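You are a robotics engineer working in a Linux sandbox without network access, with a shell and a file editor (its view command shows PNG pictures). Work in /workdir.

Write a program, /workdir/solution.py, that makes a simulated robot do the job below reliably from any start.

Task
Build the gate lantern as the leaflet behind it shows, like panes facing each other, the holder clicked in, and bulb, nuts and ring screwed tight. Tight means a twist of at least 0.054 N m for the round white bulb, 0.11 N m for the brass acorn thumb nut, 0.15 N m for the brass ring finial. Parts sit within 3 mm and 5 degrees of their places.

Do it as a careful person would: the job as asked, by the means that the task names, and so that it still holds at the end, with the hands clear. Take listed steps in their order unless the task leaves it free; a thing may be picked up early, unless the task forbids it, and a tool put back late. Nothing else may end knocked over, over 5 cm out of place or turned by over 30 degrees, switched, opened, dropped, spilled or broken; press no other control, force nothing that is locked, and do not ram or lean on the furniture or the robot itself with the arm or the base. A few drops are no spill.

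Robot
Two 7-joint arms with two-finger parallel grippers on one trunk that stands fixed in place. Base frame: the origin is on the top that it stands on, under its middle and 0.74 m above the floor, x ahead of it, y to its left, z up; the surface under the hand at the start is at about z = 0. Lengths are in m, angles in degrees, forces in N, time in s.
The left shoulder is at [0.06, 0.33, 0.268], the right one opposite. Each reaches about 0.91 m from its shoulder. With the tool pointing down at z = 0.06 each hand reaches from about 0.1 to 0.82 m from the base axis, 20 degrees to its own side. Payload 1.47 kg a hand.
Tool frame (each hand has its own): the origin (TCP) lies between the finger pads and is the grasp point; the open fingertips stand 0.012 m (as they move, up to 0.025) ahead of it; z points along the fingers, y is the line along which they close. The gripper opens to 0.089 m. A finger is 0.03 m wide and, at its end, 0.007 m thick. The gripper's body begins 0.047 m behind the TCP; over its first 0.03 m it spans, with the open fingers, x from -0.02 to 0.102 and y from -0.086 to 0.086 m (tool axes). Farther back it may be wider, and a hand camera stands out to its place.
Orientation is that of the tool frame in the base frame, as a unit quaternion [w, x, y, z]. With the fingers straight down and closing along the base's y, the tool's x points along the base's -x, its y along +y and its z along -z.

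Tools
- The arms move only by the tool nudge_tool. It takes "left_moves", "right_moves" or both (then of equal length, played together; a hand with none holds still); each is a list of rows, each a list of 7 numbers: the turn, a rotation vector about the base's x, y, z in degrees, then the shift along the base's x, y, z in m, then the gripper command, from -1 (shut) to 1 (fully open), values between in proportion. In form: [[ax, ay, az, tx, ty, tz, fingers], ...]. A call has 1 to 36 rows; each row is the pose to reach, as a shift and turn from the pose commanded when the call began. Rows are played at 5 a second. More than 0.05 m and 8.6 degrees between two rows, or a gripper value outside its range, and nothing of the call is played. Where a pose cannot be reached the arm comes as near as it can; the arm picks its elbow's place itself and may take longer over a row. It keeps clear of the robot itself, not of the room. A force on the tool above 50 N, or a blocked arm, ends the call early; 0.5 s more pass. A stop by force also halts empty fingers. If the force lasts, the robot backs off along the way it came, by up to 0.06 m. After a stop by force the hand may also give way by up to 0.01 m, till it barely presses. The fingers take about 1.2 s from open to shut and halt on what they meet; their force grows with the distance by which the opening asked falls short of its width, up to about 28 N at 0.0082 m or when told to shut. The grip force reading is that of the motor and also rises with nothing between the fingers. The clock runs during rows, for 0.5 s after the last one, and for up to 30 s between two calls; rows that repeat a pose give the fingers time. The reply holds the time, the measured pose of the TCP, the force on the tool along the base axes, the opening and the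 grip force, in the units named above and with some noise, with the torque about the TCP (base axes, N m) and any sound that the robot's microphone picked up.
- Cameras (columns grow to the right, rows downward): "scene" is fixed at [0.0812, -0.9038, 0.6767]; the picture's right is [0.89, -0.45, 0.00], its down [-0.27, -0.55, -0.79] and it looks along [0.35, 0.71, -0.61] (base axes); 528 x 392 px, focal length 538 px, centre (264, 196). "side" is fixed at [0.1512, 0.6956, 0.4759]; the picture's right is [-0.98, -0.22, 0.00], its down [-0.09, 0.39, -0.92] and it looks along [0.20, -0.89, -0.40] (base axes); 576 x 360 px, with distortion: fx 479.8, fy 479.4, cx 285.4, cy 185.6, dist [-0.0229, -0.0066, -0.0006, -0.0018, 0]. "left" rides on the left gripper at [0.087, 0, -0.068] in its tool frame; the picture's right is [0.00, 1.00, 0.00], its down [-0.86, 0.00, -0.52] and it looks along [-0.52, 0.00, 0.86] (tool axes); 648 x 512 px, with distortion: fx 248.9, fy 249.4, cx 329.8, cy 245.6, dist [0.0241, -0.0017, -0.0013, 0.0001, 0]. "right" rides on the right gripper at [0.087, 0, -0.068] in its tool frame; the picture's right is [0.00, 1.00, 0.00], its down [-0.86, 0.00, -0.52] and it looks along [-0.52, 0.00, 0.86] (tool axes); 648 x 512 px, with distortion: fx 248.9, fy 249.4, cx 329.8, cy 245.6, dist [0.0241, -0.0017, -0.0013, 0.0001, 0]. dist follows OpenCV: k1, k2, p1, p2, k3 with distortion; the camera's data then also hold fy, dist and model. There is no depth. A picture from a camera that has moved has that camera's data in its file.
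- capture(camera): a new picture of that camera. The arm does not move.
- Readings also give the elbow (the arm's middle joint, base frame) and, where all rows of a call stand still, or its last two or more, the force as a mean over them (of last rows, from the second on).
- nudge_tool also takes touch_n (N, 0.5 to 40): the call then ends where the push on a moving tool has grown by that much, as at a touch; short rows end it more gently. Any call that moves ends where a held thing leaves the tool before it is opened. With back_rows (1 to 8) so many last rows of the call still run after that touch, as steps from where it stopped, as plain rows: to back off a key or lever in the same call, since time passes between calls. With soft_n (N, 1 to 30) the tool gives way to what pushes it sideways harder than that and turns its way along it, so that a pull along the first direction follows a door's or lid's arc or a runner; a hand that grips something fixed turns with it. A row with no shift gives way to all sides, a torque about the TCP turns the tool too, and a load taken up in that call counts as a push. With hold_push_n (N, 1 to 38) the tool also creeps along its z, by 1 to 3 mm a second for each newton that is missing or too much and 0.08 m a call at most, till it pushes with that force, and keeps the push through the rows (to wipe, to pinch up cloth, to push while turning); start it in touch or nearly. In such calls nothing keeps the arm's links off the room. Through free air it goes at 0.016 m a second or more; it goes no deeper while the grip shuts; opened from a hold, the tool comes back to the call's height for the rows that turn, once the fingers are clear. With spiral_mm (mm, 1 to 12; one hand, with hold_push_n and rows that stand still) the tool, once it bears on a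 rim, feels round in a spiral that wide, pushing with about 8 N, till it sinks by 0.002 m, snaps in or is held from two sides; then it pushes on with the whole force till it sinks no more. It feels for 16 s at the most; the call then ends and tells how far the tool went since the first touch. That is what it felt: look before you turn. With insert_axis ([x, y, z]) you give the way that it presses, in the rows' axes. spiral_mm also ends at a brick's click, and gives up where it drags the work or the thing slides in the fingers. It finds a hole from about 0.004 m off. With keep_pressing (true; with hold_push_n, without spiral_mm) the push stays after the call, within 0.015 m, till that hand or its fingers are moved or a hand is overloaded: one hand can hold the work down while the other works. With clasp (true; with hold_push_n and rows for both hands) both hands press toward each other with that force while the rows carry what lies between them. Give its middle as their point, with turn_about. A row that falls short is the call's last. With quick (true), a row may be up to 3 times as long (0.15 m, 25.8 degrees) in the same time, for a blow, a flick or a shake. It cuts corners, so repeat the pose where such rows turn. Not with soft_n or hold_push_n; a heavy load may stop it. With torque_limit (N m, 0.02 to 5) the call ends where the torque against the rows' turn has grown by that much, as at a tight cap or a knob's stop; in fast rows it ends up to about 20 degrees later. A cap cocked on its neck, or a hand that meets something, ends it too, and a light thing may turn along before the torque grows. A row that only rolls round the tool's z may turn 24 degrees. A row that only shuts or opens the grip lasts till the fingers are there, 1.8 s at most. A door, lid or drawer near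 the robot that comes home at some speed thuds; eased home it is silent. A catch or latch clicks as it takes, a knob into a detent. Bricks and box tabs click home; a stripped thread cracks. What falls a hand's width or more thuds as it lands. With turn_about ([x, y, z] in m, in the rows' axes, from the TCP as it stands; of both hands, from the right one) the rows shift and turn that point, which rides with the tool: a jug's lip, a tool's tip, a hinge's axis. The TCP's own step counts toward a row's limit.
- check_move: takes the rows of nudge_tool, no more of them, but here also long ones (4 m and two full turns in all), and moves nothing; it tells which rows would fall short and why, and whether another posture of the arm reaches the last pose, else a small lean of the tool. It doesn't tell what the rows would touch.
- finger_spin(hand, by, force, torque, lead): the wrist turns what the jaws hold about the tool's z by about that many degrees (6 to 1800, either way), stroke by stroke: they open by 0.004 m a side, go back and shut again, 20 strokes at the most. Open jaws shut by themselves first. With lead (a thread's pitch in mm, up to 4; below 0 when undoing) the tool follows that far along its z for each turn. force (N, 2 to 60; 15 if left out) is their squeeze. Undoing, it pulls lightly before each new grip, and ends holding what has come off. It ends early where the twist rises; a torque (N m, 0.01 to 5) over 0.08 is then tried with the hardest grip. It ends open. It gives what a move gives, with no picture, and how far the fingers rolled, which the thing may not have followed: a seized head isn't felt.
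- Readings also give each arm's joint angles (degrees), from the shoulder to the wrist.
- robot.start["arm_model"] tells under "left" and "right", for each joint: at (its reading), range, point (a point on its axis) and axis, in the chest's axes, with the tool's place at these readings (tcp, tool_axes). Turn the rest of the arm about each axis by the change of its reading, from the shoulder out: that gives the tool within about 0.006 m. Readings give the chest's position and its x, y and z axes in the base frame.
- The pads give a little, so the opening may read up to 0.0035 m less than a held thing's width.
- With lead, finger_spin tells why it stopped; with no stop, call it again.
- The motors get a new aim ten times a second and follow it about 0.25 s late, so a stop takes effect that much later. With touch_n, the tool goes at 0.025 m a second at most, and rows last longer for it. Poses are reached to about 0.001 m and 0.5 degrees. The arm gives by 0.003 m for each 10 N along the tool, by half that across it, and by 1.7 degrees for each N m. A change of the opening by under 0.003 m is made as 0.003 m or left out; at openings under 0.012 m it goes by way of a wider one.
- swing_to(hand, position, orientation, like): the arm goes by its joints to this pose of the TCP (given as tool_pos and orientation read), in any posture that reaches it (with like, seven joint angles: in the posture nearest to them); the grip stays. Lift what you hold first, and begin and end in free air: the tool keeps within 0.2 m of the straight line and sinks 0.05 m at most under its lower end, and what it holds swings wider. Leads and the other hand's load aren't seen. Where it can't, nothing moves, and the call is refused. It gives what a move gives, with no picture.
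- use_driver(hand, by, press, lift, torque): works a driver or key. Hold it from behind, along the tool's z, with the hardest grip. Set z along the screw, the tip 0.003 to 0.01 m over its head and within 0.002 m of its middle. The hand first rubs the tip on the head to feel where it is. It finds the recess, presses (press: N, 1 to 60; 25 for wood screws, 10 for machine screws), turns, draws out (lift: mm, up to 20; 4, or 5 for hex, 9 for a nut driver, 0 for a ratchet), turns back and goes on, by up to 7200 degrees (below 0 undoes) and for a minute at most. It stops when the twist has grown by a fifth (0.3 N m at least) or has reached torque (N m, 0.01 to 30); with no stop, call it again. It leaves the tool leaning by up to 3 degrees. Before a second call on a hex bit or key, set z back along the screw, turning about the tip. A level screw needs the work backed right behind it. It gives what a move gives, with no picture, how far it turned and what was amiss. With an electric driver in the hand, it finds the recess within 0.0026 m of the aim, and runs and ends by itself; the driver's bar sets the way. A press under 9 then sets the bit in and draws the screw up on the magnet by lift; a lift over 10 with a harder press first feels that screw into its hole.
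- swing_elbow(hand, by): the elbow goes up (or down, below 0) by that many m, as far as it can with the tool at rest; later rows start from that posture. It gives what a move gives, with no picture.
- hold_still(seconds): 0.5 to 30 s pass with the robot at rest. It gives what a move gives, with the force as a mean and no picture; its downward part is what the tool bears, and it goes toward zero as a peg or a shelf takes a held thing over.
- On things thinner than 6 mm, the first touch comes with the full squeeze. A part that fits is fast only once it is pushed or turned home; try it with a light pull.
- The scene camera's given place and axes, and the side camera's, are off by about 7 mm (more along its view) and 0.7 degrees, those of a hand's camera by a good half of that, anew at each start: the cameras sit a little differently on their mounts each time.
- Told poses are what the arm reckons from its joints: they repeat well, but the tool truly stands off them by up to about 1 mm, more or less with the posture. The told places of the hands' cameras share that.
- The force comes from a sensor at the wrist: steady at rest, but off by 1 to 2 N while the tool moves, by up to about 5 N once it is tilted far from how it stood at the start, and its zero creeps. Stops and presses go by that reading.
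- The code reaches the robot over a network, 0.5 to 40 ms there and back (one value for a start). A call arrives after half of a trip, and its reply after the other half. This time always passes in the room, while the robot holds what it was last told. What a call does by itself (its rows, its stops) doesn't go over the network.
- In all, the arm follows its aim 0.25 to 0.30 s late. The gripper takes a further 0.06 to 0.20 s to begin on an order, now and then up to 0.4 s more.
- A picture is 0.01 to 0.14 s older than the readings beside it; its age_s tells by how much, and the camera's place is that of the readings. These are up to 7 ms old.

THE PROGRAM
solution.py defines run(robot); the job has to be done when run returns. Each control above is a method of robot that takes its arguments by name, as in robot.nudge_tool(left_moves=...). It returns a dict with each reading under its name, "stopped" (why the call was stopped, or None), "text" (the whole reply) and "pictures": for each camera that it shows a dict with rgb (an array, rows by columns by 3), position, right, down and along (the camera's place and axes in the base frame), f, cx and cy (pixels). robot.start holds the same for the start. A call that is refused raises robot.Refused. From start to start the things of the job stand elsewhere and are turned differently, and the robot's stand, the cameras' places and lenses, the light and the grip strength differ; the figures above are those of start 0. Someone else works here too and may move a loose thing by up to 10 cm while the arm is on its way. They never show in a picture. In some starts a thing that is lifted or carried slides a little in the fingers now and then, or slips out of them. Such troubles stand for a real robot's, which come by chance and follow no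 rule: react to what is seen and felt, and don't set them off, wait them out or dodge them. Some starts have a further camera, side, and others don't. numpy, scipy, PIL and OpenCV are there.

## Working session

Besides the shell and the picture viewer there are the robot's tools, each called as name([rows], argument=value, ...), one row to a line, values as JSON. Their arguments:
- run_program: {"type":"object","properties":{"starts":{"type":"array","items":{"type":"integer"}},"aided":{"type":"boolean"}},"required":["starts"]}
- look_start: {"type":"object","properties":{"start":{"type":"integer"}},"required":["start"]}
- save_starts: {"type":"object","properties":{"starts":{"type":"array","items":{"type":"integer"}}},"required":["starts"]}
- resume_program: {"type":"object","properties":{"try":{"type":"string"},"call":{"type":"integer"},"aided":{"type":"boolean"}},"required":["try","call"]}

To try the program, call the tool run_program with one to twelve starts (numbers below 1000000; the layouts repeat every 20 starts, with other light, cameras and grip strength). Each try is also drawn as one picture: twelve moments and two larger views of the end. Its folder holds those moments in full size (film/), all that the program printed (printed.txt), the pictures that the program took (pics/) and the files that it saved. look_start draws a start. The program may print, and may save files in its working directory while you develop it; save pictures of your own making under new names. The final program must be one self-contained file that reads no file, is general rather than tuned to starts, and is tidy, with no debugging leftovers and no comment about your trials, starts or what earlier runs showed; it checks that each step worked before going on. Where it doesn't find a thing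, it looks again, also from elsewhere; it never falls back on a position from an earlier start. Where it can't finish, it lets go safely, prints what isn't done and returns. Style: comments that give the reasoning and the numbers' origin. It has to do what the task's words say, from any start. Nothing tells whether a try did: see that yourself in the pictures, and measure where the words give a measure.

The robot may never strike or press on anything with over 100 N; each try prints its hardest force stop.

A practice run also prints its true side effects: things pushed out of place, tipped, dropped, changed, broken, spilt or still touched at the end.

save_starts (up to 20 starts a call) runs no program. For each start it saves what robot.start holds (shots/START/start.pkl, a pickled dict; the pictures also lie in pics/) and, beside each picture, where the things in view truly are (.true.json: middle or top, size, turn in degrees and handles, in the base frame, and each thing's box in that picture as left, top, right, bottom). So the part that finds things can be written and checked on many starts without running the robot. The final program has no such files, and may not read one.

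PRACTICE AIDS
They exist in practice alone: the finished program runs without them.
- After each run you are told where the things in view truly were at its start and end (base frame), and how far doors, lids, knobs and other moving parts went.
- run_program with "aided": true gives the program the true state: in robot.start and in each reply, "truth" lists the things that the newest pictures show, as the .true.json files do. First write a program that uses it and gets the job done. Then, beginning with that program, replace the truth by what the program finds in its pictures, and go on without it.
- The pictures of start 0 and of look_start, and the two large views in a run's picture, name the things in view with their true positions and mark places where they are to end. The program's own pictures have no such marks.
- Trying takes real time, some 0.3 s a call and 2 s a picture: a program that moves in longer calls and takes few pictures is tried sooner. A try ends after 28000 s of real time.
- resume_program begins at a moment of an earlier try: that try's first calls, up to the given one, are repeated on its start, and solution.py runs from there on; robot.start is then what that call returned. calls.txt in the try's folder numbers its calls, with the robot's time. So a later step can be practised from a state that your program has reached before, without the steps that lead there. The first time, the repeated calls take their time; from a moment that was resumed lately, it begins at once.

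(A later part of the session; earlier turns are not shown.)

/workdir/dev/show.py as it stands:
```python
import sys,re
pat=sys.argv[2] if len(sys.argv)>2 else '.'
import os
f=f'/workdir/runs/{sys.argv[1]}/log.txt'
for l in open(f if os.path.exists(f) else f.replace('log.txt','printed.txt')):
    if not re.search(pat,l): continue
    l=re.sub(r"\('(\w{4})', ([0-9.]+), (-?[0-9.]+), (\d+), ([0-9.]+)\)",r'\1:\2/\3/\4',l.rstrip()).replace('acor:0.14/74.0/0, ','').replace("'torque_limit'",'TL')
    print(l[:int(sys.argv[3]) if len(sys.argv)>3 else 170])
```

run_program(starts=[54,55,50,56,63,49,66,67,72,60], aided=true)

```text
start 54: the program ran to its end; ended at 1186 s after 583 calls; force stops 0; side effects: none; picture: runs/037_start54/film.png
truly, at the start (base frame, m): silver cone reflector middle [0.335, 0.18, 0.032], turned -90.0 degrees; grooved corner post middle [0.255, 0.255, 0.06], turned -90.0 degrees; amber pane middle [0.255, 0.345, 0.056], turned -90.0 degrees; grooved corner post middle [0.325, 0.255, 0.06], turned -90.0 degrees; opal pane middle [0.325, 0.345, 0.056], turned -90.0 degrees; grooved corner post middle [0.395, 0.255, 0.06], turned -90.0 degrees; amber pane middle [0.395, 0.345, 0.056], turned -90.0 degrees; grooved corner post middle [0.465, 0.255, 0.06], turned -90.0 degrees; opal pane middle [0.465, 0.345, 0.056], turned -90.0 degrees; square top frame middle [0.345, -0.12, 0.031], turned -90.0 degrees; copper lantern roof middle [0.47, -0.12, 0.047], turned -90.0 degrees; black rain disc middle [0.34, -0.245, 0.027], turned -90.0 degrees; ivory lamp holder middle [0.255, 0.17, 0.035], turned -90.0 degrees; round white bulb middle [0.415, 0.175, 0.049], turned -90.0 degrees; brass acorn thumb nut middle [0.245,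 -0.08, 0.021], turned -90.0 degrees; brass acorn thumb nut middle [0.245, -0.135, 0.021], turned -90.0 degrees
truly, at the end (base frame, m): silver cone reflector middle [0.348, 0.044, 0.05], turned -165.0 degrees; grooved corner post middle [0.394, 0.09, 0.077], turned -90.0 degrees; amber pane middle [0.349, 0.09, 0.08], turned 0.0 degrees; grooved corner post middle [0.395, -0.001, 0.077], turned -89.0 degrees; opal pane middle [0.394, 0.044, 0.08], turned 90.0 degrees; grooved corner post middle [0.303, -0.002, 0.077], turned -179.0 degrees; amber pane middle [0.349, -0.001, 0.08], turned -179.0 degrees; grooved corner post middle [0.302, 0.09, 0.077], turned -89.0 degrees; opal pane middle [0.303, 0.044, 0.08], turned 90.0 degrees; square top frame middle [0.347, 0.045, 0.128], turned -89.0 degrees; copper lantern roof middle [0.347, 0.045, 0.159], turned 0.0 degrees; black rain disc middle [0.347, 0.045, 0.182], turned -59.0 degrees; ivory lamp holder middle [0.348, 0.044, 0.053], turned -10.0 degrees; round white bulb middle [0.348, 0.044, 0.094], turned 48.0 degrees; brass acorn thumb nut middle [0.302, 0.09, 0.14], turned 4.0 degrees; brass acorn thumb nut middle [0.394, -0.001, 0.14], turned 5.0 degrees
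Trouble-SLIDE post [-0.  -0.1  2.4] tilt 0 foot z 0.164
The lantern is built.

start 55: the program ran to its end; ended at 573 s after 264 calls; force stops 0; side effects: none; picture: runs/037_start55/film.png
truly, at the start (base frame, m): silver cone reflector middle [0.285, 0.13, 0.032], turned -90.0 degrees; grooved corner post middle [0.205, 0.205, 0.06], turned -90.0 degrees; amber pane middle [0.205, 0.295, 0.056], turned -90.0 degrees; grooved corner post middle [0.275, 0.205, 0.06], turned -90.0 degrees; opal pane middle [0.275, 0.295, 0.056], turned -90.0 degrees; grooved corner post middle [0.345, 0.205, 0.06], turned -90.0 degrees; amber pane middle [0.345, 0.295, 0.056], turned -90.0 degrees; grooved corner post middle [0.415, 0.205, 0.06], turned -90.0 degrees; opal pane middle [0.415, 0.295, 0.056], turned -90.0 degrees; square top frame middle [0.295, -0.17, 0.031], turned -90.0 degrees; copper lantern roof middle [0.42, -0.17, 0.047], turned -90.0 degrees; black rain disc middle [0.29, -0.295, 0.027], turned -90.0 degrees; ivory lamp holder middle [0.205, 0.12, 0.035], turned -90.0 degrees; round white bulb middle [0.365, 0.125, 0.049], turned -90.0 degrees; brass acorn thumb nut middle [0.195, -0.13, 0.021], turned -90.0 degrees; brass acorn thumb nut middle [0.195, -0.185, 0.021], turned -90.0 degrees
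truly, at the end (base frame, m): silver cone reflector middle [0.285, 0.13, 0.032], turned -90.0 degrees; grooved corner post middle [0.205, 0.205, 0.06], turned -90.0 degrees; amber pane middle [0.205, 0.295, 0.056], turned -90.0 degrees; grooved corner post middle [0.275, 0.205, 0.06], turned -90.0 degrees; opal pane middle [0.275, 0.295, 0.056], turned -90.0 degrees; grooved corner post middle [0.345, 0.205, 0.06], turned -90.0 degrees; amber pane middle [0.345, 0.295, 0.056], turned -90.0 degrees; grooved corner post middle [0.415, 0.205, 0.06], turned -90.0 degrees; opal pane middle [0.415, 0.295, 0.056], turned -90.0 degrees; square top frame middle [0.295, -0.17, 0.031], turned -90.0 degrees; copper lantern roof middle [0.42, -0.17, 0.047], turned -90.0 degrees; black rain disc middle [0.29, -0.295, 0.027], turned -90.0 degrees; ivory lamp holder middle [0.196, 0.058, 0.035], turned -89.0 degrees; round white bulb middle [0.365, 0.125, 0.049], turned -90.0 degrees; brass acorn thumb nut middle [0.195, -0.13, 0.021], turned -90.0 degrees; brass acorn thumb nut middle [0.195, -0.185, 0.021], turned -90.0 degrees
Trouble: the lamp holder is not where it was.
Trouble: no lamp holder is in sight.
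Trouble: no lamp holder is in sight.
Trouble: no lamp holder is in sight.
Trouble: no lamp holder is in sight.
Trouble: no lamp holder is in sight.
Trouble: no lamp holder is in sight.
GIVE UP seven attempts at one step failed

start 50: the program crashed; ended at 27 s after 28 calls; force stops 0; side effects: none; picture: runs/037_start50/film.png
truly, at the start (base frame, m): silver cone reflector middle [0.335, 0.08, 0.032], turned -90.0 degrees; grooved corner post middle [0.255, 0.155, 0.06], turned -90.0 degrees; amber pane middle [0.255, 0.245, 0.056], turned -90.0 degrees; grooved corner post middle [0.325, 0.155, 0.06], turned -90.0 degrees; opal pane middle [0.325, 0.245, 0.056], turned -90.0 degrees; grooved corner post middle [0.395, 0.155, 0.06], turned -90.0 degrees; amber pane middle [0.395, 0.245, 0.056], turned -90.0 degrees; grooved corner post middle [0.465, 0.155, 0.06], turned -90.0 degrees; opal pane middle [0.465, 0.245, 0.056], turned -90.0 degrees; square top frame middle [0.345, -0.22, 0.031], turned -90.0 degrees; copper lantern roof middle [0.47, -0.22, 0.047], turned -90.0 degrees; black rain disc middle [0.34, -0.345, 0.027], turned -90.0 degrees; ivory lamp holder middle [0.253, 0.082, 0.025], turned -179.0 degrees; round white bulb middle [0.415, 0.075, 0.049], turned -90.0 degrees; brass acorn thumb nut middle [0.245, -0.18, 0.021], turned -90.0 degrees; brass acorn thumb nut middle [0.23, -0.222, 0.021], turned -176.0 degrees
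truly, at the end (base frame, m): silver cone reflector middle [0.335, 0.08, 0.032], turned -90.0 degrees; grooved corner post middle [0.255, 0.155, 0.06], turned -90.0 degrees; amber pane middle [0.255, 0.245, 0.056], turned -90.0 degrees; grooved corner post middle [0.325, 0.155, 0.06], turned -90.0 degrees; opal pane middle [0.325, 0.245, 0.056], turned -90.0 degrees; grooved corner post middle [0.395, 0.155, 0.06], turned -90.0 degrees; amber pane middle [0.395, 0.245, 0.056], turned -90.0 degrees; grooved corner post middle [0.465, 0.155, 0.06], turned -90.0 degrees; opal pane middle [0.465, 0.245, 0.056], turned -90.0 degrees; square top frame middle [0.345, -0.22, 0.031], turned -90.0 degrees; copper lantern roof middle [0.47, -0.22, 0.047], turned -90.0 degrees; black rain disc middle [0.34, -0.345, 0.027], turned -90.0 degrees; ivory lamp holder middle [0.253, 0.082, 0.025], turned -179.0 degrees; round white bulb middle [0.415, 0.075, 0.049], turned -90.0 degrees; brass acorn thumb nut middle [0.245, -0.18, 0.021], turned -90.0 degrees; brass acorn thumb nut middle [0.23, -0.222, 0.021], turned -176.0 degrees
Trouble: the left hand did not get to [0.3  0.47 0.3 ]: None.
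Trouble: the left hand did not get to [0.3  0.47 0.3 ]: None.
Trouble: the left hand did not get to [0.3  0.47 0.3 ]: None.
Trouble: the left hand did not get to [0.3  0.47 0.3 ]: None.
Trouble: the left hand did not get to [0.3  0.47 0.3 ]: None.
Trouble: the left hand did not get to [0.3  0.47 0.3 ]: None.
Trouble: the left hand did not get to [0.3  0.47 0.3 ]: None.
GIVE UP seven attempts at one step failed
Traceback (most recent call last):
  File "solution.py", line 1754, in run
    b.clear_hands()
    ~~~~~~~~~~~~~^^
  File "solution.py", line 1627, in clear_hands
    self.park(hand)
    ~~~~~~~~~^^^^^^
  File "solution.py", line 1159, in park
    self.travel(hand, rest)
    ~~~~~~~~~~~^^^^^^^^^^^^
  File "solution.py", line 1152, in travel
    hand.go(*[backed(T, (T[2, 3] - level) / T[2, 2]) if along else raised(T, level - T[2, 3])
    ~~~~~~~^^^^^^^^^^^^^^^^^^^^^^^^^^^^^^^^^^^^^^^^^^^^^^^^^^^^^^^^^^^^^^^^^^^^^^^^^^^^^^^^^^
  File "solution.py", line 904, in go
    raise Trouble(f'the {self.name} hand did not get to {goals[-1][:3, 3].round(3)}: {stop}')
<run_path>.Trouble: the left hand did not get to [0.3  0.47 0.3 ]: None

start 56: the program ran to its end; ended at 1377 s after 643 calls; force stops 0; side effects: none; picture: runs/037_start56/film.png
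truly, at the start (base frame, m): silver cone reflector middle [0.335, 0.08, 0.032], turned -90.0 degrees; grooved corner post middle [0.255, 0.155, 0.06], turned -90.0 degrees; amber pane middle [0.255, 0.245, 0.056], turned -90.0 degrees; grooved corner post middle [0.325, 0.155, 0.06], turned -90.0 degrees; opal pane middle [0.325, 0.245, 0.056], turned -90.0 degrees; grooved corner post middle [0.395, 0.155, 0.06], turned -90.0 degrees; amber pane middle [0.395, 0.245, 0.056], turned -90.0 degrees; grooved corner post middle [0.465, 0.155, 0.06], turned -90.0 degrees; opal pane middle [0.465, 0.245, 0.056], turned -90.0 degrees; square top frame middle [0.345, -0.22, 0.031], turned -90.0 degrees; copper lantern roof middle [0.474, -0.25, 0.047], turned 95.0 degrees; black rain disc middle [0.34, -0.345, 0.027], turned -90.0 degrees; ivory lamp holder middle [0.266, 0.075, 0.025], turned 86.0 degrees; round white bulb middle [0.415, 0.075, 0.049], turned -90.0 degrees; brass acorn thumb nut middle [0.245, -0.18, 0.021], turned -90.0 degrees; brass acorn thumb nut middle [0.245, -0.235, 0.021], turned -90.0 degrees
truly, at the end (base frame, m): silver cone reflector middle [0.351, -0.054, 0.05], turned -150.0 degrees; grooved corner post middle [0.396, -0.008, 0.077], turned 179.0 degrees; amber pane middle [0.35, -0.007, 0.08], turned 0.0 degrees; grooved corner post middle [0.397, -0.1, 0.077], turned -91.0 degrees; opal pane middle [0.396, -0.053, 0.08], turned -90.0 degrees; grooved corner post middle [0.304, -0.101, 0.077], turned -178.0 degrees; amber pane middle [0.35, -0.099, 0.08], turned 1.0 degrees; grooved corner post middle [0.304, -0.008, 0.077], turned -180.0 degrees; opal pane middle [0.305, -0.055, 0.08], turned -90.0 degrees; square top frame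 middle [0.351, -0.053, 0.128], turned 180.0 degrees; copper lantern roof middle [0.351, -0.053, 0.159], turned 89.0 degrees; black rain disc middle [0.352, -0.054, 0.182], turned -61.0 degrees; ivory lamp holder middle [0.351, -0.054, 0.053], turned 91.0 degrees; round white bulb middle [0.351, -0.054, 0.094], turned 54.0 degrees; brass acorn thumb nut middle [0.397, -0.1, 0.14], turned -57.0 degrees; brass acorn thumb nut middle [0.305, -0.1, 0.14], turned 83.0 degrees
Trouble: the post is not seen in its place.
The lantern is built.

start 63: the program ran to its end; ended at 1251 s after 646 calls; force stops 0; side effects: none; picture: runs/037_start63/film.png
truly, at the start (base frame, m): silver cone reflector middle [0.487, -0.117, 0.032], turned 151.0 degrees; grooved corner post middle [0.255, 0.055, 0.06], turned -90.0 degrees; amber pane middle [0.255, 0.145, 0.056], turned -90.0 degrees; grooved corner post middle [0.325, 0.055, 0.06], turned -90.0 degrees; opal pane middle [0.325, 0.145, 0.056], turned -90.0 degrees; grooved corner post middle [0.395, 0.055, 0.06], turned -90.0 degrees; amber pane middle [0.395, 0.145, 0.056], turned -90.0 degrees; grooved corner post middle [0.465, 0.055, 0.06], turned -90.0 degrees; opal pane middle [0.465, 0.145, 0.056], turned -90.0 degrees; square top frame middle [0.345, -0.32, 0.031], turned -90.0 degrees; copper lantern roof middle [0.47, -0.32, 0.047], turned -90.0 degrees; black rain disc middle [0.34, -0.445, 0.027], turned -90.0 degrees; ivory lamp holder middle [0.255, -0.03, 0.035], turned -90.0 degrees; round white bulb middle [0.415, -0.025, 0.049], turned -90.0 degrees; brass acorn thumb nut middle [0.237, -0.26, 0.021], turned -147.0 degrees; brass acorn thumb nut middle [0.245, -0.335, 0.021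], turned -90.0 degrees
truly, at the end (base frame, m): silver cone reflector middle [0.341, -0.154, 0.05], turned 59.0 degrees; grooved corner post middle [0.395, -0.118, 0.078], turned -100.0 degrees; amber pane middle [0.349, -0.108, 0.08], turned -12.0 degrees; grooved corner post middle [0.376, -0.209, 0.077], turned -101.0 degrees; opal pane middle [0.385, -0.164, 0.08], turned -102.0 degrees; grooved corner post middle [0.286, -0.19, 0.077], turned 165.0 degrees; amber pane middle [0.332, -0.199, 0.08], turned -11.0 degrees; grooved corner post middle [0.305, -0.099, 0.077], turned 169.0 degrees; opal pane middle [0.295, -0.145, 0.08], turned -101.0 degrees; square top frame middle [0.34, -0.153, 0.128], turned 168.0 degrees; copper lantern roof middle [0.47, -0.32, 0.047], turned -90.0 degrees; black rain disc middle [0.34, -0.445, 0.027], turned -90.0 degrees; ivory lamp holder middle [0.34, -0.154, 0.053], turned -102.0 degrees; round white bulb middle [0.339, -0.154, 0.094], turned 65.0 degrees; brass acorn thumb nut middle [0.376, -0.208, 0.14], turned -80.0 degrees; brass acorn thumb nut middle [0.286, -0.19, 0.14], turned 16.0 degrees
Trouble-DROP post tool [0.466 0.055 0.139] foot z 0.042
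Trouble: the post slipped out of the fingers.
Trouble-SLIDE top frame [ 1.   0.9 -2.2] tilt 1 foot z 0.12
Trouble: the fingers did not close on the nut.
Trouble: the base is not in sight.
Trouble: the base is not in sight.
Trouble: the base is not in sight.
Trouble: the base is not in sight.
Trouble: the base is not in sight.
Trouble: the base is not in sight.
GIVE UP seven attempts at one step failed

start 49: the program ran to its end; ended at 1020 s after 538 calls; force stops 0; side effects: none; picture: runs/037_start49/film.png
truly, at the start (base frame, m): silver cone reflector middle [0.347, 0.06, 0.032], turned -76.0 degrees; grooved corner post middle [0.255, 0.155, 0.06], turned -90.0 degrees; amber pane middle [0.255, 0.245, 0.056], turned -90.0 degrees; grooved corner post middle [0.325, 0.155, 0.06], turned -90.0 degrees; opal pane middle [0.325, 0.245, 0.056], turned -90.0 degrees; grooved corner post middle [0.395, 0.155, 0.06], turned -90.0 degrees; amber pane middle [0.395, 0.245, 0.056], turned -90.0 degrees; grooved corner post middle [0.465, 0.155, 0.06], turned -90.0 degrees; opal pane middle [0.465, 0.245, 0.056], turned -90.0 degrees; square top frame middle [0.345, -0.22, 0.031], turned -90.0 degrees; copper lantern roof middle [0.47, -0.22, 0.047], turned -90.0 degrees; black rain disc middle [0.34, -0.345, 0.027], turned -90.0 degrees; ivory lamp holder middle [0.255, 0.07, 0.035], turned -90.0 degrees; round white bulb middle [0.415, 0.075, 0.049], turned -90.0 degrees; brass acorn thumb nut middle [0.245, -0.18, 0.021], turned -90.0 degrees; brass acorn thumb nut middle [0.245, -0.235, 0.021], turned -90.0 degrees
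truly, at the end (base frame, m): silver cone reflector middle [0.35, -0.054, 0.05], turned -122.0 degrees; grooved corner post middle [0.396, -0.008, 0.078], turned -180.0 degrees; amber pane middle [0.35, -0.008, 0.08], turned 0.0 degrees; grooved corner post middle [0.396, -0.101, 0.078], turned -89.0 degrees; opal pane middle [0.396, -0.055, 0.08], turned -90.0 degrees; grooved corner post middle [0.305, -0.1, 0.078], turned 180.0 degrees; amber pane middle [0.351, -0.1, 0.08], turned 0.0 degrees; grooved corner post middle [0.305, -0.009, 0.078], turned -178.0 degrees; opal pane middle [0.432, 0.215, 0.036], turned -96.0 degrees; square top frame middle [0.345, -0.22, 0.031], turned -90.0 degrees; copper lantern roof middle [0.47, -0.22, 0.047], turned -90.0 degrees; black rain disc middle [0.34, -0.345, 0.027], turned -90.0 degrees; ivory lamp holder middle [0.35, -0.055, 0.053], turned -91.0 degrees; round white bulb middle [0.35, -0.055, 0.094], turned 78.0 degrees; brass acorn thumb nut middle [0.245, -0.18, 0.021], turned -90.0 degrees; brass acorn thumb nut middle [0.245, -0.235, 0.021], turned -90.0 degrees
Trouble-DROP post tool [0.395 0.154 0.139] foot z 0.042
Trouble: the post slipped out of the fingers.
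Trouble-DROP opal pane tool [0.465 0.243 0.257] foot z 0.164
Trouble: the opal pane slipped out of the fingers.
Trouble: there is no way to take hold of the opal pane.
Trouble: there is no way to take hold of the opal pane.
Trouble: the pictures of the opal pane disagree.
Trouble: there is no way to take hold of the opal pane.
Trouble: there is no way to take hold of the opal pane.
Trouble: the fingers did not close on the opal pane.
GIVE UP seven attempts at one step failed

start 66: the program ran to its end; ended at 1250 s after 600 calls; force stops 0; side effects: none; picture: runs/037_start66/film.png
truly, at the start (base frame, m): silver cone reflector middle [0.347, 0.015, 0.032], turned 178.0 degrees; grooved corner post middle [0.255, 0.105, 0.06], turned -90.0 degrees; amber pane middle [0.255, 0.195, 0.056], turned -90.0 degrees; grooved corner post middle [0.325, 0.105, 0.06], turned -90.0 degrees; opal pane middle [0.325, 0.195, 0.056], turned -90.0 degrees; grooved corner post middle [0.395, 0.105, 0.06], turned -90.0 degrees; amber pane middle [0.395, 0.195, 0.056], turned -90.0 degrees; grooved corner post middle [0.465, 0.105, 0.06], turned -90.0 degrees; opal pane middle [0.465, 0.195, 0.056], turned -90.0 degrees; square top frame middle [0.345, -0.27, 0.031], turned -90.0 degrees; copper lantern roof middle [0.47, -0.27, 0.047], turned -90.0 degrees; black rain disc middle [0.34, -0.395, 0.027], turned -90.0 degrees; ivory lamp holder middle [0.241, 0.013, 0.025], turned 148.0 degrees; round white bulb middle [0.408, -0.013, 0.028], turned -133.0 degrees; brass acorn thumb nut middle [0.245, -0.23, 0.021], turned -90.0 degrees; brass acorn thumb nut middle [0.245, -0.285, 0.021], turned -90.0 degrees
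truly, at the end (base frame, m): silver cone reflector middle [0.351, -0.104, 0.05], turned 118.0 degrees; grooved corner post middle [0.397, -0.058, 0.077], turned -91.0 degrees; amber pane middle [0.351, -0.059, 0.08], turned 0.0 degrees; grooved corner post middle [0.396, -0.15, 0.077], turned -89.0 degrees; opal pane middle [0.396, -0.104, 0.08], turned -90.0 degrees; grooved corner post middle [0.304, -0.15, 0.077], turned 178.0 degrees; amber pane middle [0.351, -0.15, 0.08], turned 0.0 degrees; grooved corner post middle [0.305, -0.058, 0.077], turned 179.0 degrees; opal pane middle [0.305, -0.104, 0.08], turned -90.0 degrees; square top frame middle [0.351, -0.104, 0.128], turned 0.0 degrees; copper lantern roof middle [0.351, -0.104, 0.159], turned -91.0 degrees; black rain disc middle [0.352, -0.104, 0.182], turned -61.0 degrees; ivory lamp holder middle [0.351, -0.104, 0.053], turned 85.0 degrees; round white bulb middle [0.351, -0.104, 0.094], turned 54.0 degrees; brass acorn thumb nut middle [0.397, -0.058, 0.14], turned -51.0 degrees; brass acorn thumb nut middle [0.304, -0.15, 0.14], turned 71.0 degrees
The lantern is built.

start 67: the program ran to its end; ended at 1243 s after 589 calls; force stops 0; side effects: none; picture: runs/037_start67/film.png
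truly, at the start (base frame, m): silver cone reflector middle [0.335, 0.18, 0.032], turned -90.0 degrees; grooved corner post middle [0.255, 0.255, 0.06], turned -90.0 degrees; amber pane middle [0.255, 0.345, 0.056], turned -90.0 degrees; grooved corner post middle [0.325, 0.255, 0.06], turned -90.0 degrees; opal pane middle [0.325, 0.345, 0.056], turned -90.0 degrees; grooved corner post middle [0.395, 0.255, 0.06], turned -90.0 degrees; amber pane middle [0.395, 0.345, 0.056], turned -90.0 degrees; grooved corner post middle [0.465, 0.255, 0.06], turned -90.0 degrees; opal pane middle [0.465, 0.345, 0.056], turned -90.0 degrees; square top frame middle [0.345, -0.12, 0.031], turned -90.0 degrees; copper lantern roof middle [0.47, -0.12, 0.047], turned -90.0 degrees; black rain disc middle [0.34, -0.245, 0.027], turned -90.0 degrees; ivory lamp holder middle [0.255, 0.17, 0.035], turned -90.0 degrees; round white bulb middle [0.44, 0.155, 0.028], turned 26.0 degrees; brass acorn thumb nut middle [0.245, -0.08, 0.021], turned -90.0 degrees; brass acorn thumb nut middle [0.245, -0.135, 0.021], turned -90.0 degrees
truly, at the end (base frame, m): silver cone reflector middle [0.35, 0.046, 0.05], turned -75.0 degrees; grooved corner post middle [0.396, 0.092, 0.077], turned -90.0 degrees; amber pane middle [0.351, 0.093, 0.08], turned -1.0 degrees; grooved corner post middle [0.395, 0.0, 0.077], turned -92.0 degrees; opal pane middle [0.396, 0.046, 0.08], turned 90.0 degrees; grooved corner post middle [0.303, 0.0, 0.077], turned -180.0 degrees; amber pane middle [0.349, 0.001, 0.08], turned 179.0 degrees; grooved corner post middle [0.304, 0.092, 0.077], turned -88.0 degrees; opal pane middle [0.304, 0.047, 0.08], turned 90.0 degrees; square top frame middle [0.349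, 0.047, 0.128], turned -90.0 degrees; copper lantern roof middle [0.349, 0.047, 0.159], turned -1.0 degrees; black rain disc middle [0.35, 0.047, 0.182], turned -62.0 degrees; ivory lamp holder middle [0.349, 0.046, 0.053], turned -17.0 degrees; round white bulb middle [0.349, 0.046, 0.094], turned 3.0 degrees; brass acorn thumb nut middle [0.395, 0.0, 0.14], turned -6.0 degrees; brass acorn thumb nut middle [0.303, 0.0, 0.14], turned 63.0 degrees
The lantern is built.

start 72: the program crashed; ended at 1313 s after 650 calls; force stops 7, the hardest at 50 N; side effects: la ring is still touched; picture: runs/037_start72/film.png
truly, at the start (base frame, m): silver cone reflector middle [0.423, -0.066, 0.032], turned -79.0 degrees; grooved corner post middle [0.205, 0.105, 0.06], turned -90.0 degrees; amber pane middle [0.205, 0.195, 0.056], turned -90.0 degrees; grooved corner post middle [0.275, 0.105, 0.06], turned -90.0 degrees; opal pane middle [0.275, 0.195, 0.056], turned -90.0 degrees; grooved corner post middle [0.345, 0.105, 0.06], turned -90.0 degrees; amber pane middle [0.345, 0.195, 0.056], turned -90.0 degrees; grooved corner post middle [0.415, 0.105, 0.06], turned -90.0 degrees; opal pane middle [0.415, 0.195, 0.056], turned -90.0 degrees; square top frame middle [0.295, -0.27, 0.031], turned -90.0 degrees; copper lantern roof middle [0.42, -0.27, 0.047], turned -90.0 degrees; black rain disc middle [0.29, -0.395, 0.027], turned -90.0 degrees; ivory lamp holder middle [0.222, 0.026, 0.025], turned 175.0 degrees; round white bulb middle [0.365, 0.025, 0.049], turned -90.0 degrees; brass acorn thumb nut middle [0.195, -0.23, 0.021], turned -90.0 degrees; brass acorn thumb nut middle [0.195, -0.285, 0.021], turned -90.0 degrees
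truly, at the end (base frame, m): silver cone reflector middle [0.3, -0.105, 0.05], turned -165.0 degrees; grooved corner post middle [0.346, -0.059, 0.077], turned -92.0 degrees; amber pane middle [0.3, -0.058, 0.08], turned -1.0 degrees; grooved corner post middle [0.345, -0.151, 0.077], turned -90.0 degrees; opal pane middle [0.345, -0.105, 0.08], turned -91.0 degrees; grooved corner post middle [0.253, -0.15, 0.077], turned 179.0 degrees; amber pane middle [0.299, -0.15, 0.08], turned -1.0 degrees; grooved corner post middle [0.255, -0.058, 0.077], turned 179.0 degrees; opal pane middle [0.255, -0.103, 0.08], turned -91.0 degrees; square top frame middle [0.3, -0.105, 0.128], turned -1.0 degrees; copper lantern roof middle [0.317, 0.037, 0.054], turned -178.0 degrees; black rain disc middle [0.311, 0.037, 0.075], turned -151.0 degrees; ivory lamp holder middle [0.3, -0.105, 0.053], turned 102.0 degrees; round white bulb middle [0.3, -0.105, 0.094], turned 64.0 degrees; brass acorn thumb nut middle [0.253, -0.15, 0.14], turned 38.0 degrees; brass acorn thumb nut middle [0.345, -0.151, 0.14], turned 53.0 degrees
e tool passed its limit at 50 N (the readings are from after the stop); the commanded pose is now the measured one.
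Trouble: the left hand did not get to [0.309 0.037 0.092]: stopped in row 10 (left hand): the force on the tool passed its limit at 50 N (the readings are from after the stop); the commanded pose is now the measured one.
Trouble: the left hand did not get to [0.309 0.037 0.092]: stopped in row 10 (left hand): the force on the tool passed its limit at 50 N (the readings are from after the stop); the commanded pose is now the measured one.
Trouble: the left hand did not get to [0.309 0.037 0.092]: stopped in row 10 (left hand): the force on the tool passed its limit at 50 N (the readings are from after the stop); the commanded pose is now the measured one.
Trouble: the left hand did not get to [0.309 0.037 0.092]: stopped in row 10 (left hand): the force on the tool passed its limit at 50 N (the readings are from after the stop); the commanded pose is now the measured one.
GIVE UP seven attempts at one step failed
Traceback (most recent call last):
  File "solution.py", line 1754, in run
    b.clear_hands()
    ~~~~~~~~~~~~~^^
  File "solution.py", line 1623, in clear_hands
    self.put_back(hand)
    ~~~~~~~~~~~~~^^^^^^
  File "solution.py", line 1614, in put_back
    self.set_down(hand, home)
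    ~~~~~~~~~~~~~^^^^^^^^^^^^
  File "solution.py", line 1367, in set_down
    self.travel(hand, raised(goal, 0.035))
    ~~~~~~~~~~~^^^^^^^^^^^^^^^^^^^^^^^^^^^
  File "solution.py", line 1152, in travel
    hand.go(*[backed(T, (T[2, 3] - level) / T[2, 2]) if along else raised(T, level - T[2, 3])
    ~~~~~~~^^^^^^^^^^^^^^^^^^^^^^^^^^^^^^^^^^^^^^^^^^^^^^^^^^^^^^^^^^^^^^^^^^^^^^^^^^^^^^^^^^
  File "solution.py", line 904, in go
    raise Trouble(f'the {self.name} hand did not get to {goals[-1][:3, 3].round(3)}: {stop}')
<run_path>.Trouble: the left hand did not get to [0.309 0.037 0.092]: stopped in row 10 (left hand): the force on the tool passed its limit at 50 N (the readings are from after the stop); the commanded pose is now the measured one

start 60: the program ran to its end; ended at 1477 s after 710 calls; force stops 0; side effects: none; picture: runs/037_start60/film.png
truly, at the start (base frame, m): silver cone reflector middle [0.335, -0.02, 0.032], turned -90.0 degrees; grooved corner post middle [0.255, 0.055, 0.06], turned -90.0 degrees; amber pane middle [0.255, 0.145, 0.056], turned -90.0 degrees; grooved corner post middle [0.325, 0.055, 0.06], turned -90.0 degrees; opal pane middle [0.325, 0.145, 0.056], turned -90.0 degrees; grooved corner post middle [0.395, 0.055, 0.06], turned -90.0 degrees; amber pane middle [0.395, 0.145, 0.056], turned -90.0 degrees; grooved corner post middle [0.465, 0.055, 0.06], turned -90.0 degrees; opal pane middle [0.465, 0.145, 0.056], turned -90.0 degrees; square top frame middle [0.345, -0.32, 0.031], turned -90.0 degrees; copper lantern roof middle [0.474, -0.364, 0.047], turned -96.0 degrees; black rain disc middle [0.34, -0.445, 0.027], turned -90.0 degrees; ivory lamp holder middle [0.255, -0.03, 0.035], turned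 -90.0 degrees; round white bulb middle [0.415, -0.025, 0.049], turned -90.0 degrees; brass acorn thumb nut middle [0.245, -0.28, 0.021], turned -90.0 degrees; brass acorn thumb nut middle [0.245, -0.335, 0.021], turned -90.0 degrees
truly, at the end (base frame, m): silver cone reflector middle [0.35, -0.153, 0.05], turned -29.0 degrees; grooved corner post middle [0.396, -0.107, 0.077], turned -90.0 degrees; amber pane middle [0.349, -0.106, 0.08], turned 0.0 degrees; grooved corner post middle [0.395, -0.2, 0.077], turned -91.0 degrees; opal pane middle [0.396, -0.152, 0.08], turned -90.0 degrees; grooved corner post middle [0.303, -0.2, 0.077], turned -91.0 degrees; amber pane middle [0.349, -0.2, 0.08], turned 0.0 degrees; grooved corner post middle [0.303, -0.107, 0.077], turned 180.0 degrees; opal pane middle [0.303, -0.154, 0.08], turned -90.0 degrees; square top frame middle [0.35, -0.152, 0.128], turned 90.0 degrees; copper lantern roof middle [0.35, -0.152, 0.159], turned -1.0 degrees; black rain disc middle [0.35, -0.152, 0.182], turned -61.0 degrees; ivory lamp holder middle [0.349, -0.153, 0.053], turned -94.0 degrees; round white bulb middle [0.349, -0.153, 0.094], turned 74.0 degrees; brass acorn thumb nut middle [0.395, -0.107, 0.14], turned 80.0 degrees; brass acorn thumb nut middle [0.395, -0.199, 0.14], turned -19.0 degrees
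Trouble-DROP post tool [0.324 0.056 0.139] foot z 0.042
Trouble: the post slipped out of the fingers.
Trouble-DROP post tool [0.324 0.058 0.139] foot z 0.042
Trouble: the post slipped out of the fingers.
Trouble: the left hand did not get to [ 0.348 -0.199  0.223]: None.
Trouble: the left hand did not get to [ 0.349 -0.201  0.249]: None.
The lantern is built.
```

```bash
cd /workdir; head -12 runs/037_start50/log.txt | cut -c1-420; echo ------; python dev/show.py 037_start55 "stock|Trouble|seen|grip|guide" 330 | head -20
```

```text
   [1] t=2.2 nudge l 12  p=[427.5, 394.9, 282.7] F=[0.6, -0.1, 0.0] Mz=-0.01 w=88.8/0.0 j=[-50, 110, 155, 118, -79, 156, -176] ez=0.21 left hand out of reach, approached as far as the arm can: row 8 (row 8: the arm would meet the robot's body; short by 0.006 m and 5.0 degrees)
   [2] t=3.0 swing l  {'by': 0.3500000000000001} p=[427.6, 395.3, 282.7] F=[0.2, 0.3, -0.2] Mz=0.0 w=88.8/0.0 j=[-50, 110, 155, 118, -79, 156, -175] ez=0.21 left hand out of reach, approached as far as the arm can: row 1
   [3] t=3.7 nudge l 11  p=[427.6, 395.3, 282.7] F=[0.3, 0.3, -0.2] Mz=0.0 w=88.8/0.0 j=[-50, 110, 155, 118, -79, 156, -175] ez=0.21 left hand out of reach, approached as far as the arm can: row 1 (row 1: the arm would meet the robot's body; short by 0.009 m and 8.0 degrees)
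Trouble: the left hand did not get to [0.3  0.47 0.3 ]: None.
   [4] t=6.7 nudge r 12  p=[337.0, -293.1, 297.6] F=[-0.3, 0.3, 0.4] Mz=0.0 w=88.8/0.0 j=[23, -41, -12, 140, -8, 81, -70] ez=0.52 
   [5] t=9.4 nudge r 11  p=[299.6, -470.8, 299.8] F=[-0.1, 0.2, 0.2] Mz=0.0 w=88.8/0.2 j=[-9, -42, -15, 139, -10, 82, -19] ez=0.52 
   [6] t=10.1 nudge l 1  p=[427.6, 395.4, 282.7] F=[0.1, 0.3, -0.1] Mz=-0.01 w=88.8/0.1 j=[-50, 110, 154, 118, -79, 156, -175] ez=0.21 
   [7] t=11.2 nudge l 3  p=[427.0, 395.5, 312.7] F=[0.1, 0.4, 0.1] Mz=-0.01 w=88.8/0.1 j=[-51, 104, 154, 113, -75, 154, -175] ez=0.24 
   [8] t=12.0 nudge l 8  p=[426.5, 395.6, 312.6] F=[0.2, 0.3, 0.4] Mz=0.0 w=88.8/0.1 j=[-50, 105, 155, 113, -75, 155, -175] ez=0.24 left hand out of reach, approached as far as the arm can: row 1 (row 1: the arm would meet the robot's body; short by 0.008 m and 7.0 degrees)
   [9] t=12.8 swing l  {'by': 0.32000000000000006} p=[426.5, 395.6, 312.6] F=[0.1, 0.3, 0.3] Mz=0.0 w=88.8/0.0 j=[-50, 104, 155, 113, -75, 155, -175] ez=0.24 left hand out of reach, approached as far as the arm can: row 1
   [10] t=13.5 nudge l 8  p=[426.5, 395.6, 312.5] F=[0.1, 0.2, 0.2] Mz=-0.01 w=88.8/0.1 j=[-50, 104, 155, 113, -75, 155, -175] ez=0.24 left hand out of reach, approached as far as the arm can: row 1 (row 1: the arm would meet the robot's body; short by 0.009 m and 8.0 degrees)
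Trouble: the left hand did not get to [0.3  0.47 0.3 ]: None.
------
  stock [('top ', 0.73), ('roof', 0.59), ('post', 0.64), ('post', 0.61), ('post', 0.61), ('post', 0.54), ('rain', 0.73), ('ambe', 0.69), ('ambe', 0.69), ('bulb', 0.62), ('opal', 0.67), ('opal', 0.49), ('lamp', 0.45), ('refl', 0.63), ('ring', 0.55, 'lying'), ('nut', 0.74), ('nut', 0.74), ('nut', 0.68), ('nut', 0.65)]
  grip left 6.0 3.0 0.02  -50 12 [ 0.   0.  51.8] [-0. -0. -1.] [-0.26 -0.97  0.  ]
  seen [5.4 5.2 0. ] [-0.  0. -0.] 0.0
Trouble: the lamp holder is not where it was.
  on guide lamp holder [ 2.6 -1.1 12.9] 1.7 0.1
  stock [('top ', 0.65), ('roof', 0.6), ('post', 0.63), ('post', 0.61), ('post', 0.6), ('post', 0.56), ('rain', 0.68), ('ambe', 0.67), ('ambe', 0.66), ('bulb', 0.66), ('opal', 0.68), ('opal', 0.49), ('refl', 0.59), ('ring', 0.54, 'lying'), ('nut', 0.72), ('nut', 0.66), ('nut', 0.66), ('nut', 0.65)]
Trouble: no lamp holder is in sight.
  on guide lamp holder [ 2.4 -1.3 13.1] 1.0 0.1
  stock [('top ', 0.66), ('roof', 0.59), ('post', 0.64), ('post', 0.62), ('post', 0.6), ('post', 0.53), ('rain', 0.67), ('ambe', 0.68), ('ambe', 0.66), ('bulb', 0.67), ('opal', 0.68), ('opal', 0.47), ('refl', 0.59), ('ring', 0.56, 'lying'), ('nut', 0.72), ('nut', 0.66), ('nut', 0.65), ('nut', 0.61)]
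Trouble: no lamp holder is in sight.
  on guide lamp holder [ 2.3 -1.7 13. ] 0.7 0.1
  stock [('top ', 0.62), ('roof', 0.6), ('post', 0.62), ('post', 0.61), ('post', 0.59), ('post', 0.53), ('rain', 0.67), ('ambe', 0.67), ('ambe', 0.66), ('bulb', 0.67), ('opal', 0.68), ('opal', 0.5), ('refl', 0.6), ('ring', 0.54, 'lying'), ('nut', 0.7), ('nut', 0.67), ('nut', 0.66), ('nut', 0.64)]
Trouble: no lamp holder is in sight.
  on guide lamp holder [ 2.5 -1.3 13.1] 1.4 0.11
  stock [('top ', 0.56), ('roof', 0.6), ('post', 0.64), ('post', 0.61), ('post', 0.61), ('post', 0.54), ('rain', 0.68), ('ambe', 0.68), ('ambe', 0.66), ('bulb', 0.67), ('opal', 0.69), ('opal', 0.52), ('refl', 0.58), ('ring', 0.56, 'lying'), ('nut', 0.76), ('nut', 0.69), ('nut', 0.67), ('nut', 0.66)]
Trouble: no lamp holder is in sight.
  on guide lamp holder [ 2.4 -1.3 13. ] 1.3 0.1
  stock [('top ', 0.64), ('roof', 0.59), ('post', 0.63), ('post', 0.62), ('post', 0.59), ('post', 0.56), ('rain', 0.66), ('ambe', 0.67), ('ambe', 0.66), ('bulb', 0.66), ('opal', 0.67), ('opal', 0.5), ('refl', 0.55), ('ring', 0.53, 'lying'), ('nut', 0.75), ('nut', 0.7), ('nut', 0.67), ('nut', 0.65)]
Trouble: no lamp holder is in sight.
  on guide lamp holder [ 2.7 -1.5 12.9] 1.4 0.1
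```

```bash
cd /workdir; grep -n "SEAT\|Trouble" runs/037_start72/log.txt | cut -c1-150 | tail -16; grep -n "SEAT\|Trouble" runs/037_start63/log.txt | cut -c1-150 | tail -14
```

```text
445:== SEAT 10 opal pane
474:== SEAT 11 top frame
509:== SEAT 12 nut
577:== SEAT 13 nut
645:== SEAT 14 nut
714:== SEAT 15 nut
785:== SEAT 16 roof
813:== SEAT 17 rain disc
845:== SEAT 18 ring finial
971:Trouble: the ring finial finds no way in.
975:Trouble: the left hand did not get to [0.299 0.037 0.092]: stopped in row 7 (left hand): the force on the tool passed its limit at 50 N (the readi
978:Trouble: the left hand did not get to [0.299 0.037 0.092]: stopped in row 11 (left hand): the force on the tool passed its limit at 50 N (the read
981:Trouble: the left hand did not get to [0.309 0.037 0.092]: stopped in row 10 (left hand): the force on the tool passed its limit at 50 N (the read
984:Trouble: the left hand did not get to [0.309 0.037 0.092]: stopped in row 10 (left hand): the force on the tool passed its limit at 50 N (the read
987:Trouble: the left hand did not get to [0.309 0.037 0.092]: stopped in row 10 (left hand): the force on the tool passed its limit at 50 N (the read
990:Trouble: the left hand did not get to [0.309 0.037 0.092]: stopped in row 10 (left hand): the force on the tool passed its limit at 50 N (the read
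436:== SEAT 10 opal pane
465:== SEAT 11 top frame
493:Trouble-SLIDE top frame [ 1.   0.9 -2.2] tilt 1 foot z 0.12
502:== SEAT 12 nut
574:== SEAT 13 nut
645:== SEAT 14 nut
717:== SEAT 15 nut
747:Trouble: the fingers did not close on the nut.
775:Trouble: the base is not in sight.
803:Trouble: the base is not in sight.
830:Trouble: the base is not in sight.
857:Trouble: the base is not in sight.
884:Trouble: the base is not in sight.
911:Trouble: the base is not in sight.
```

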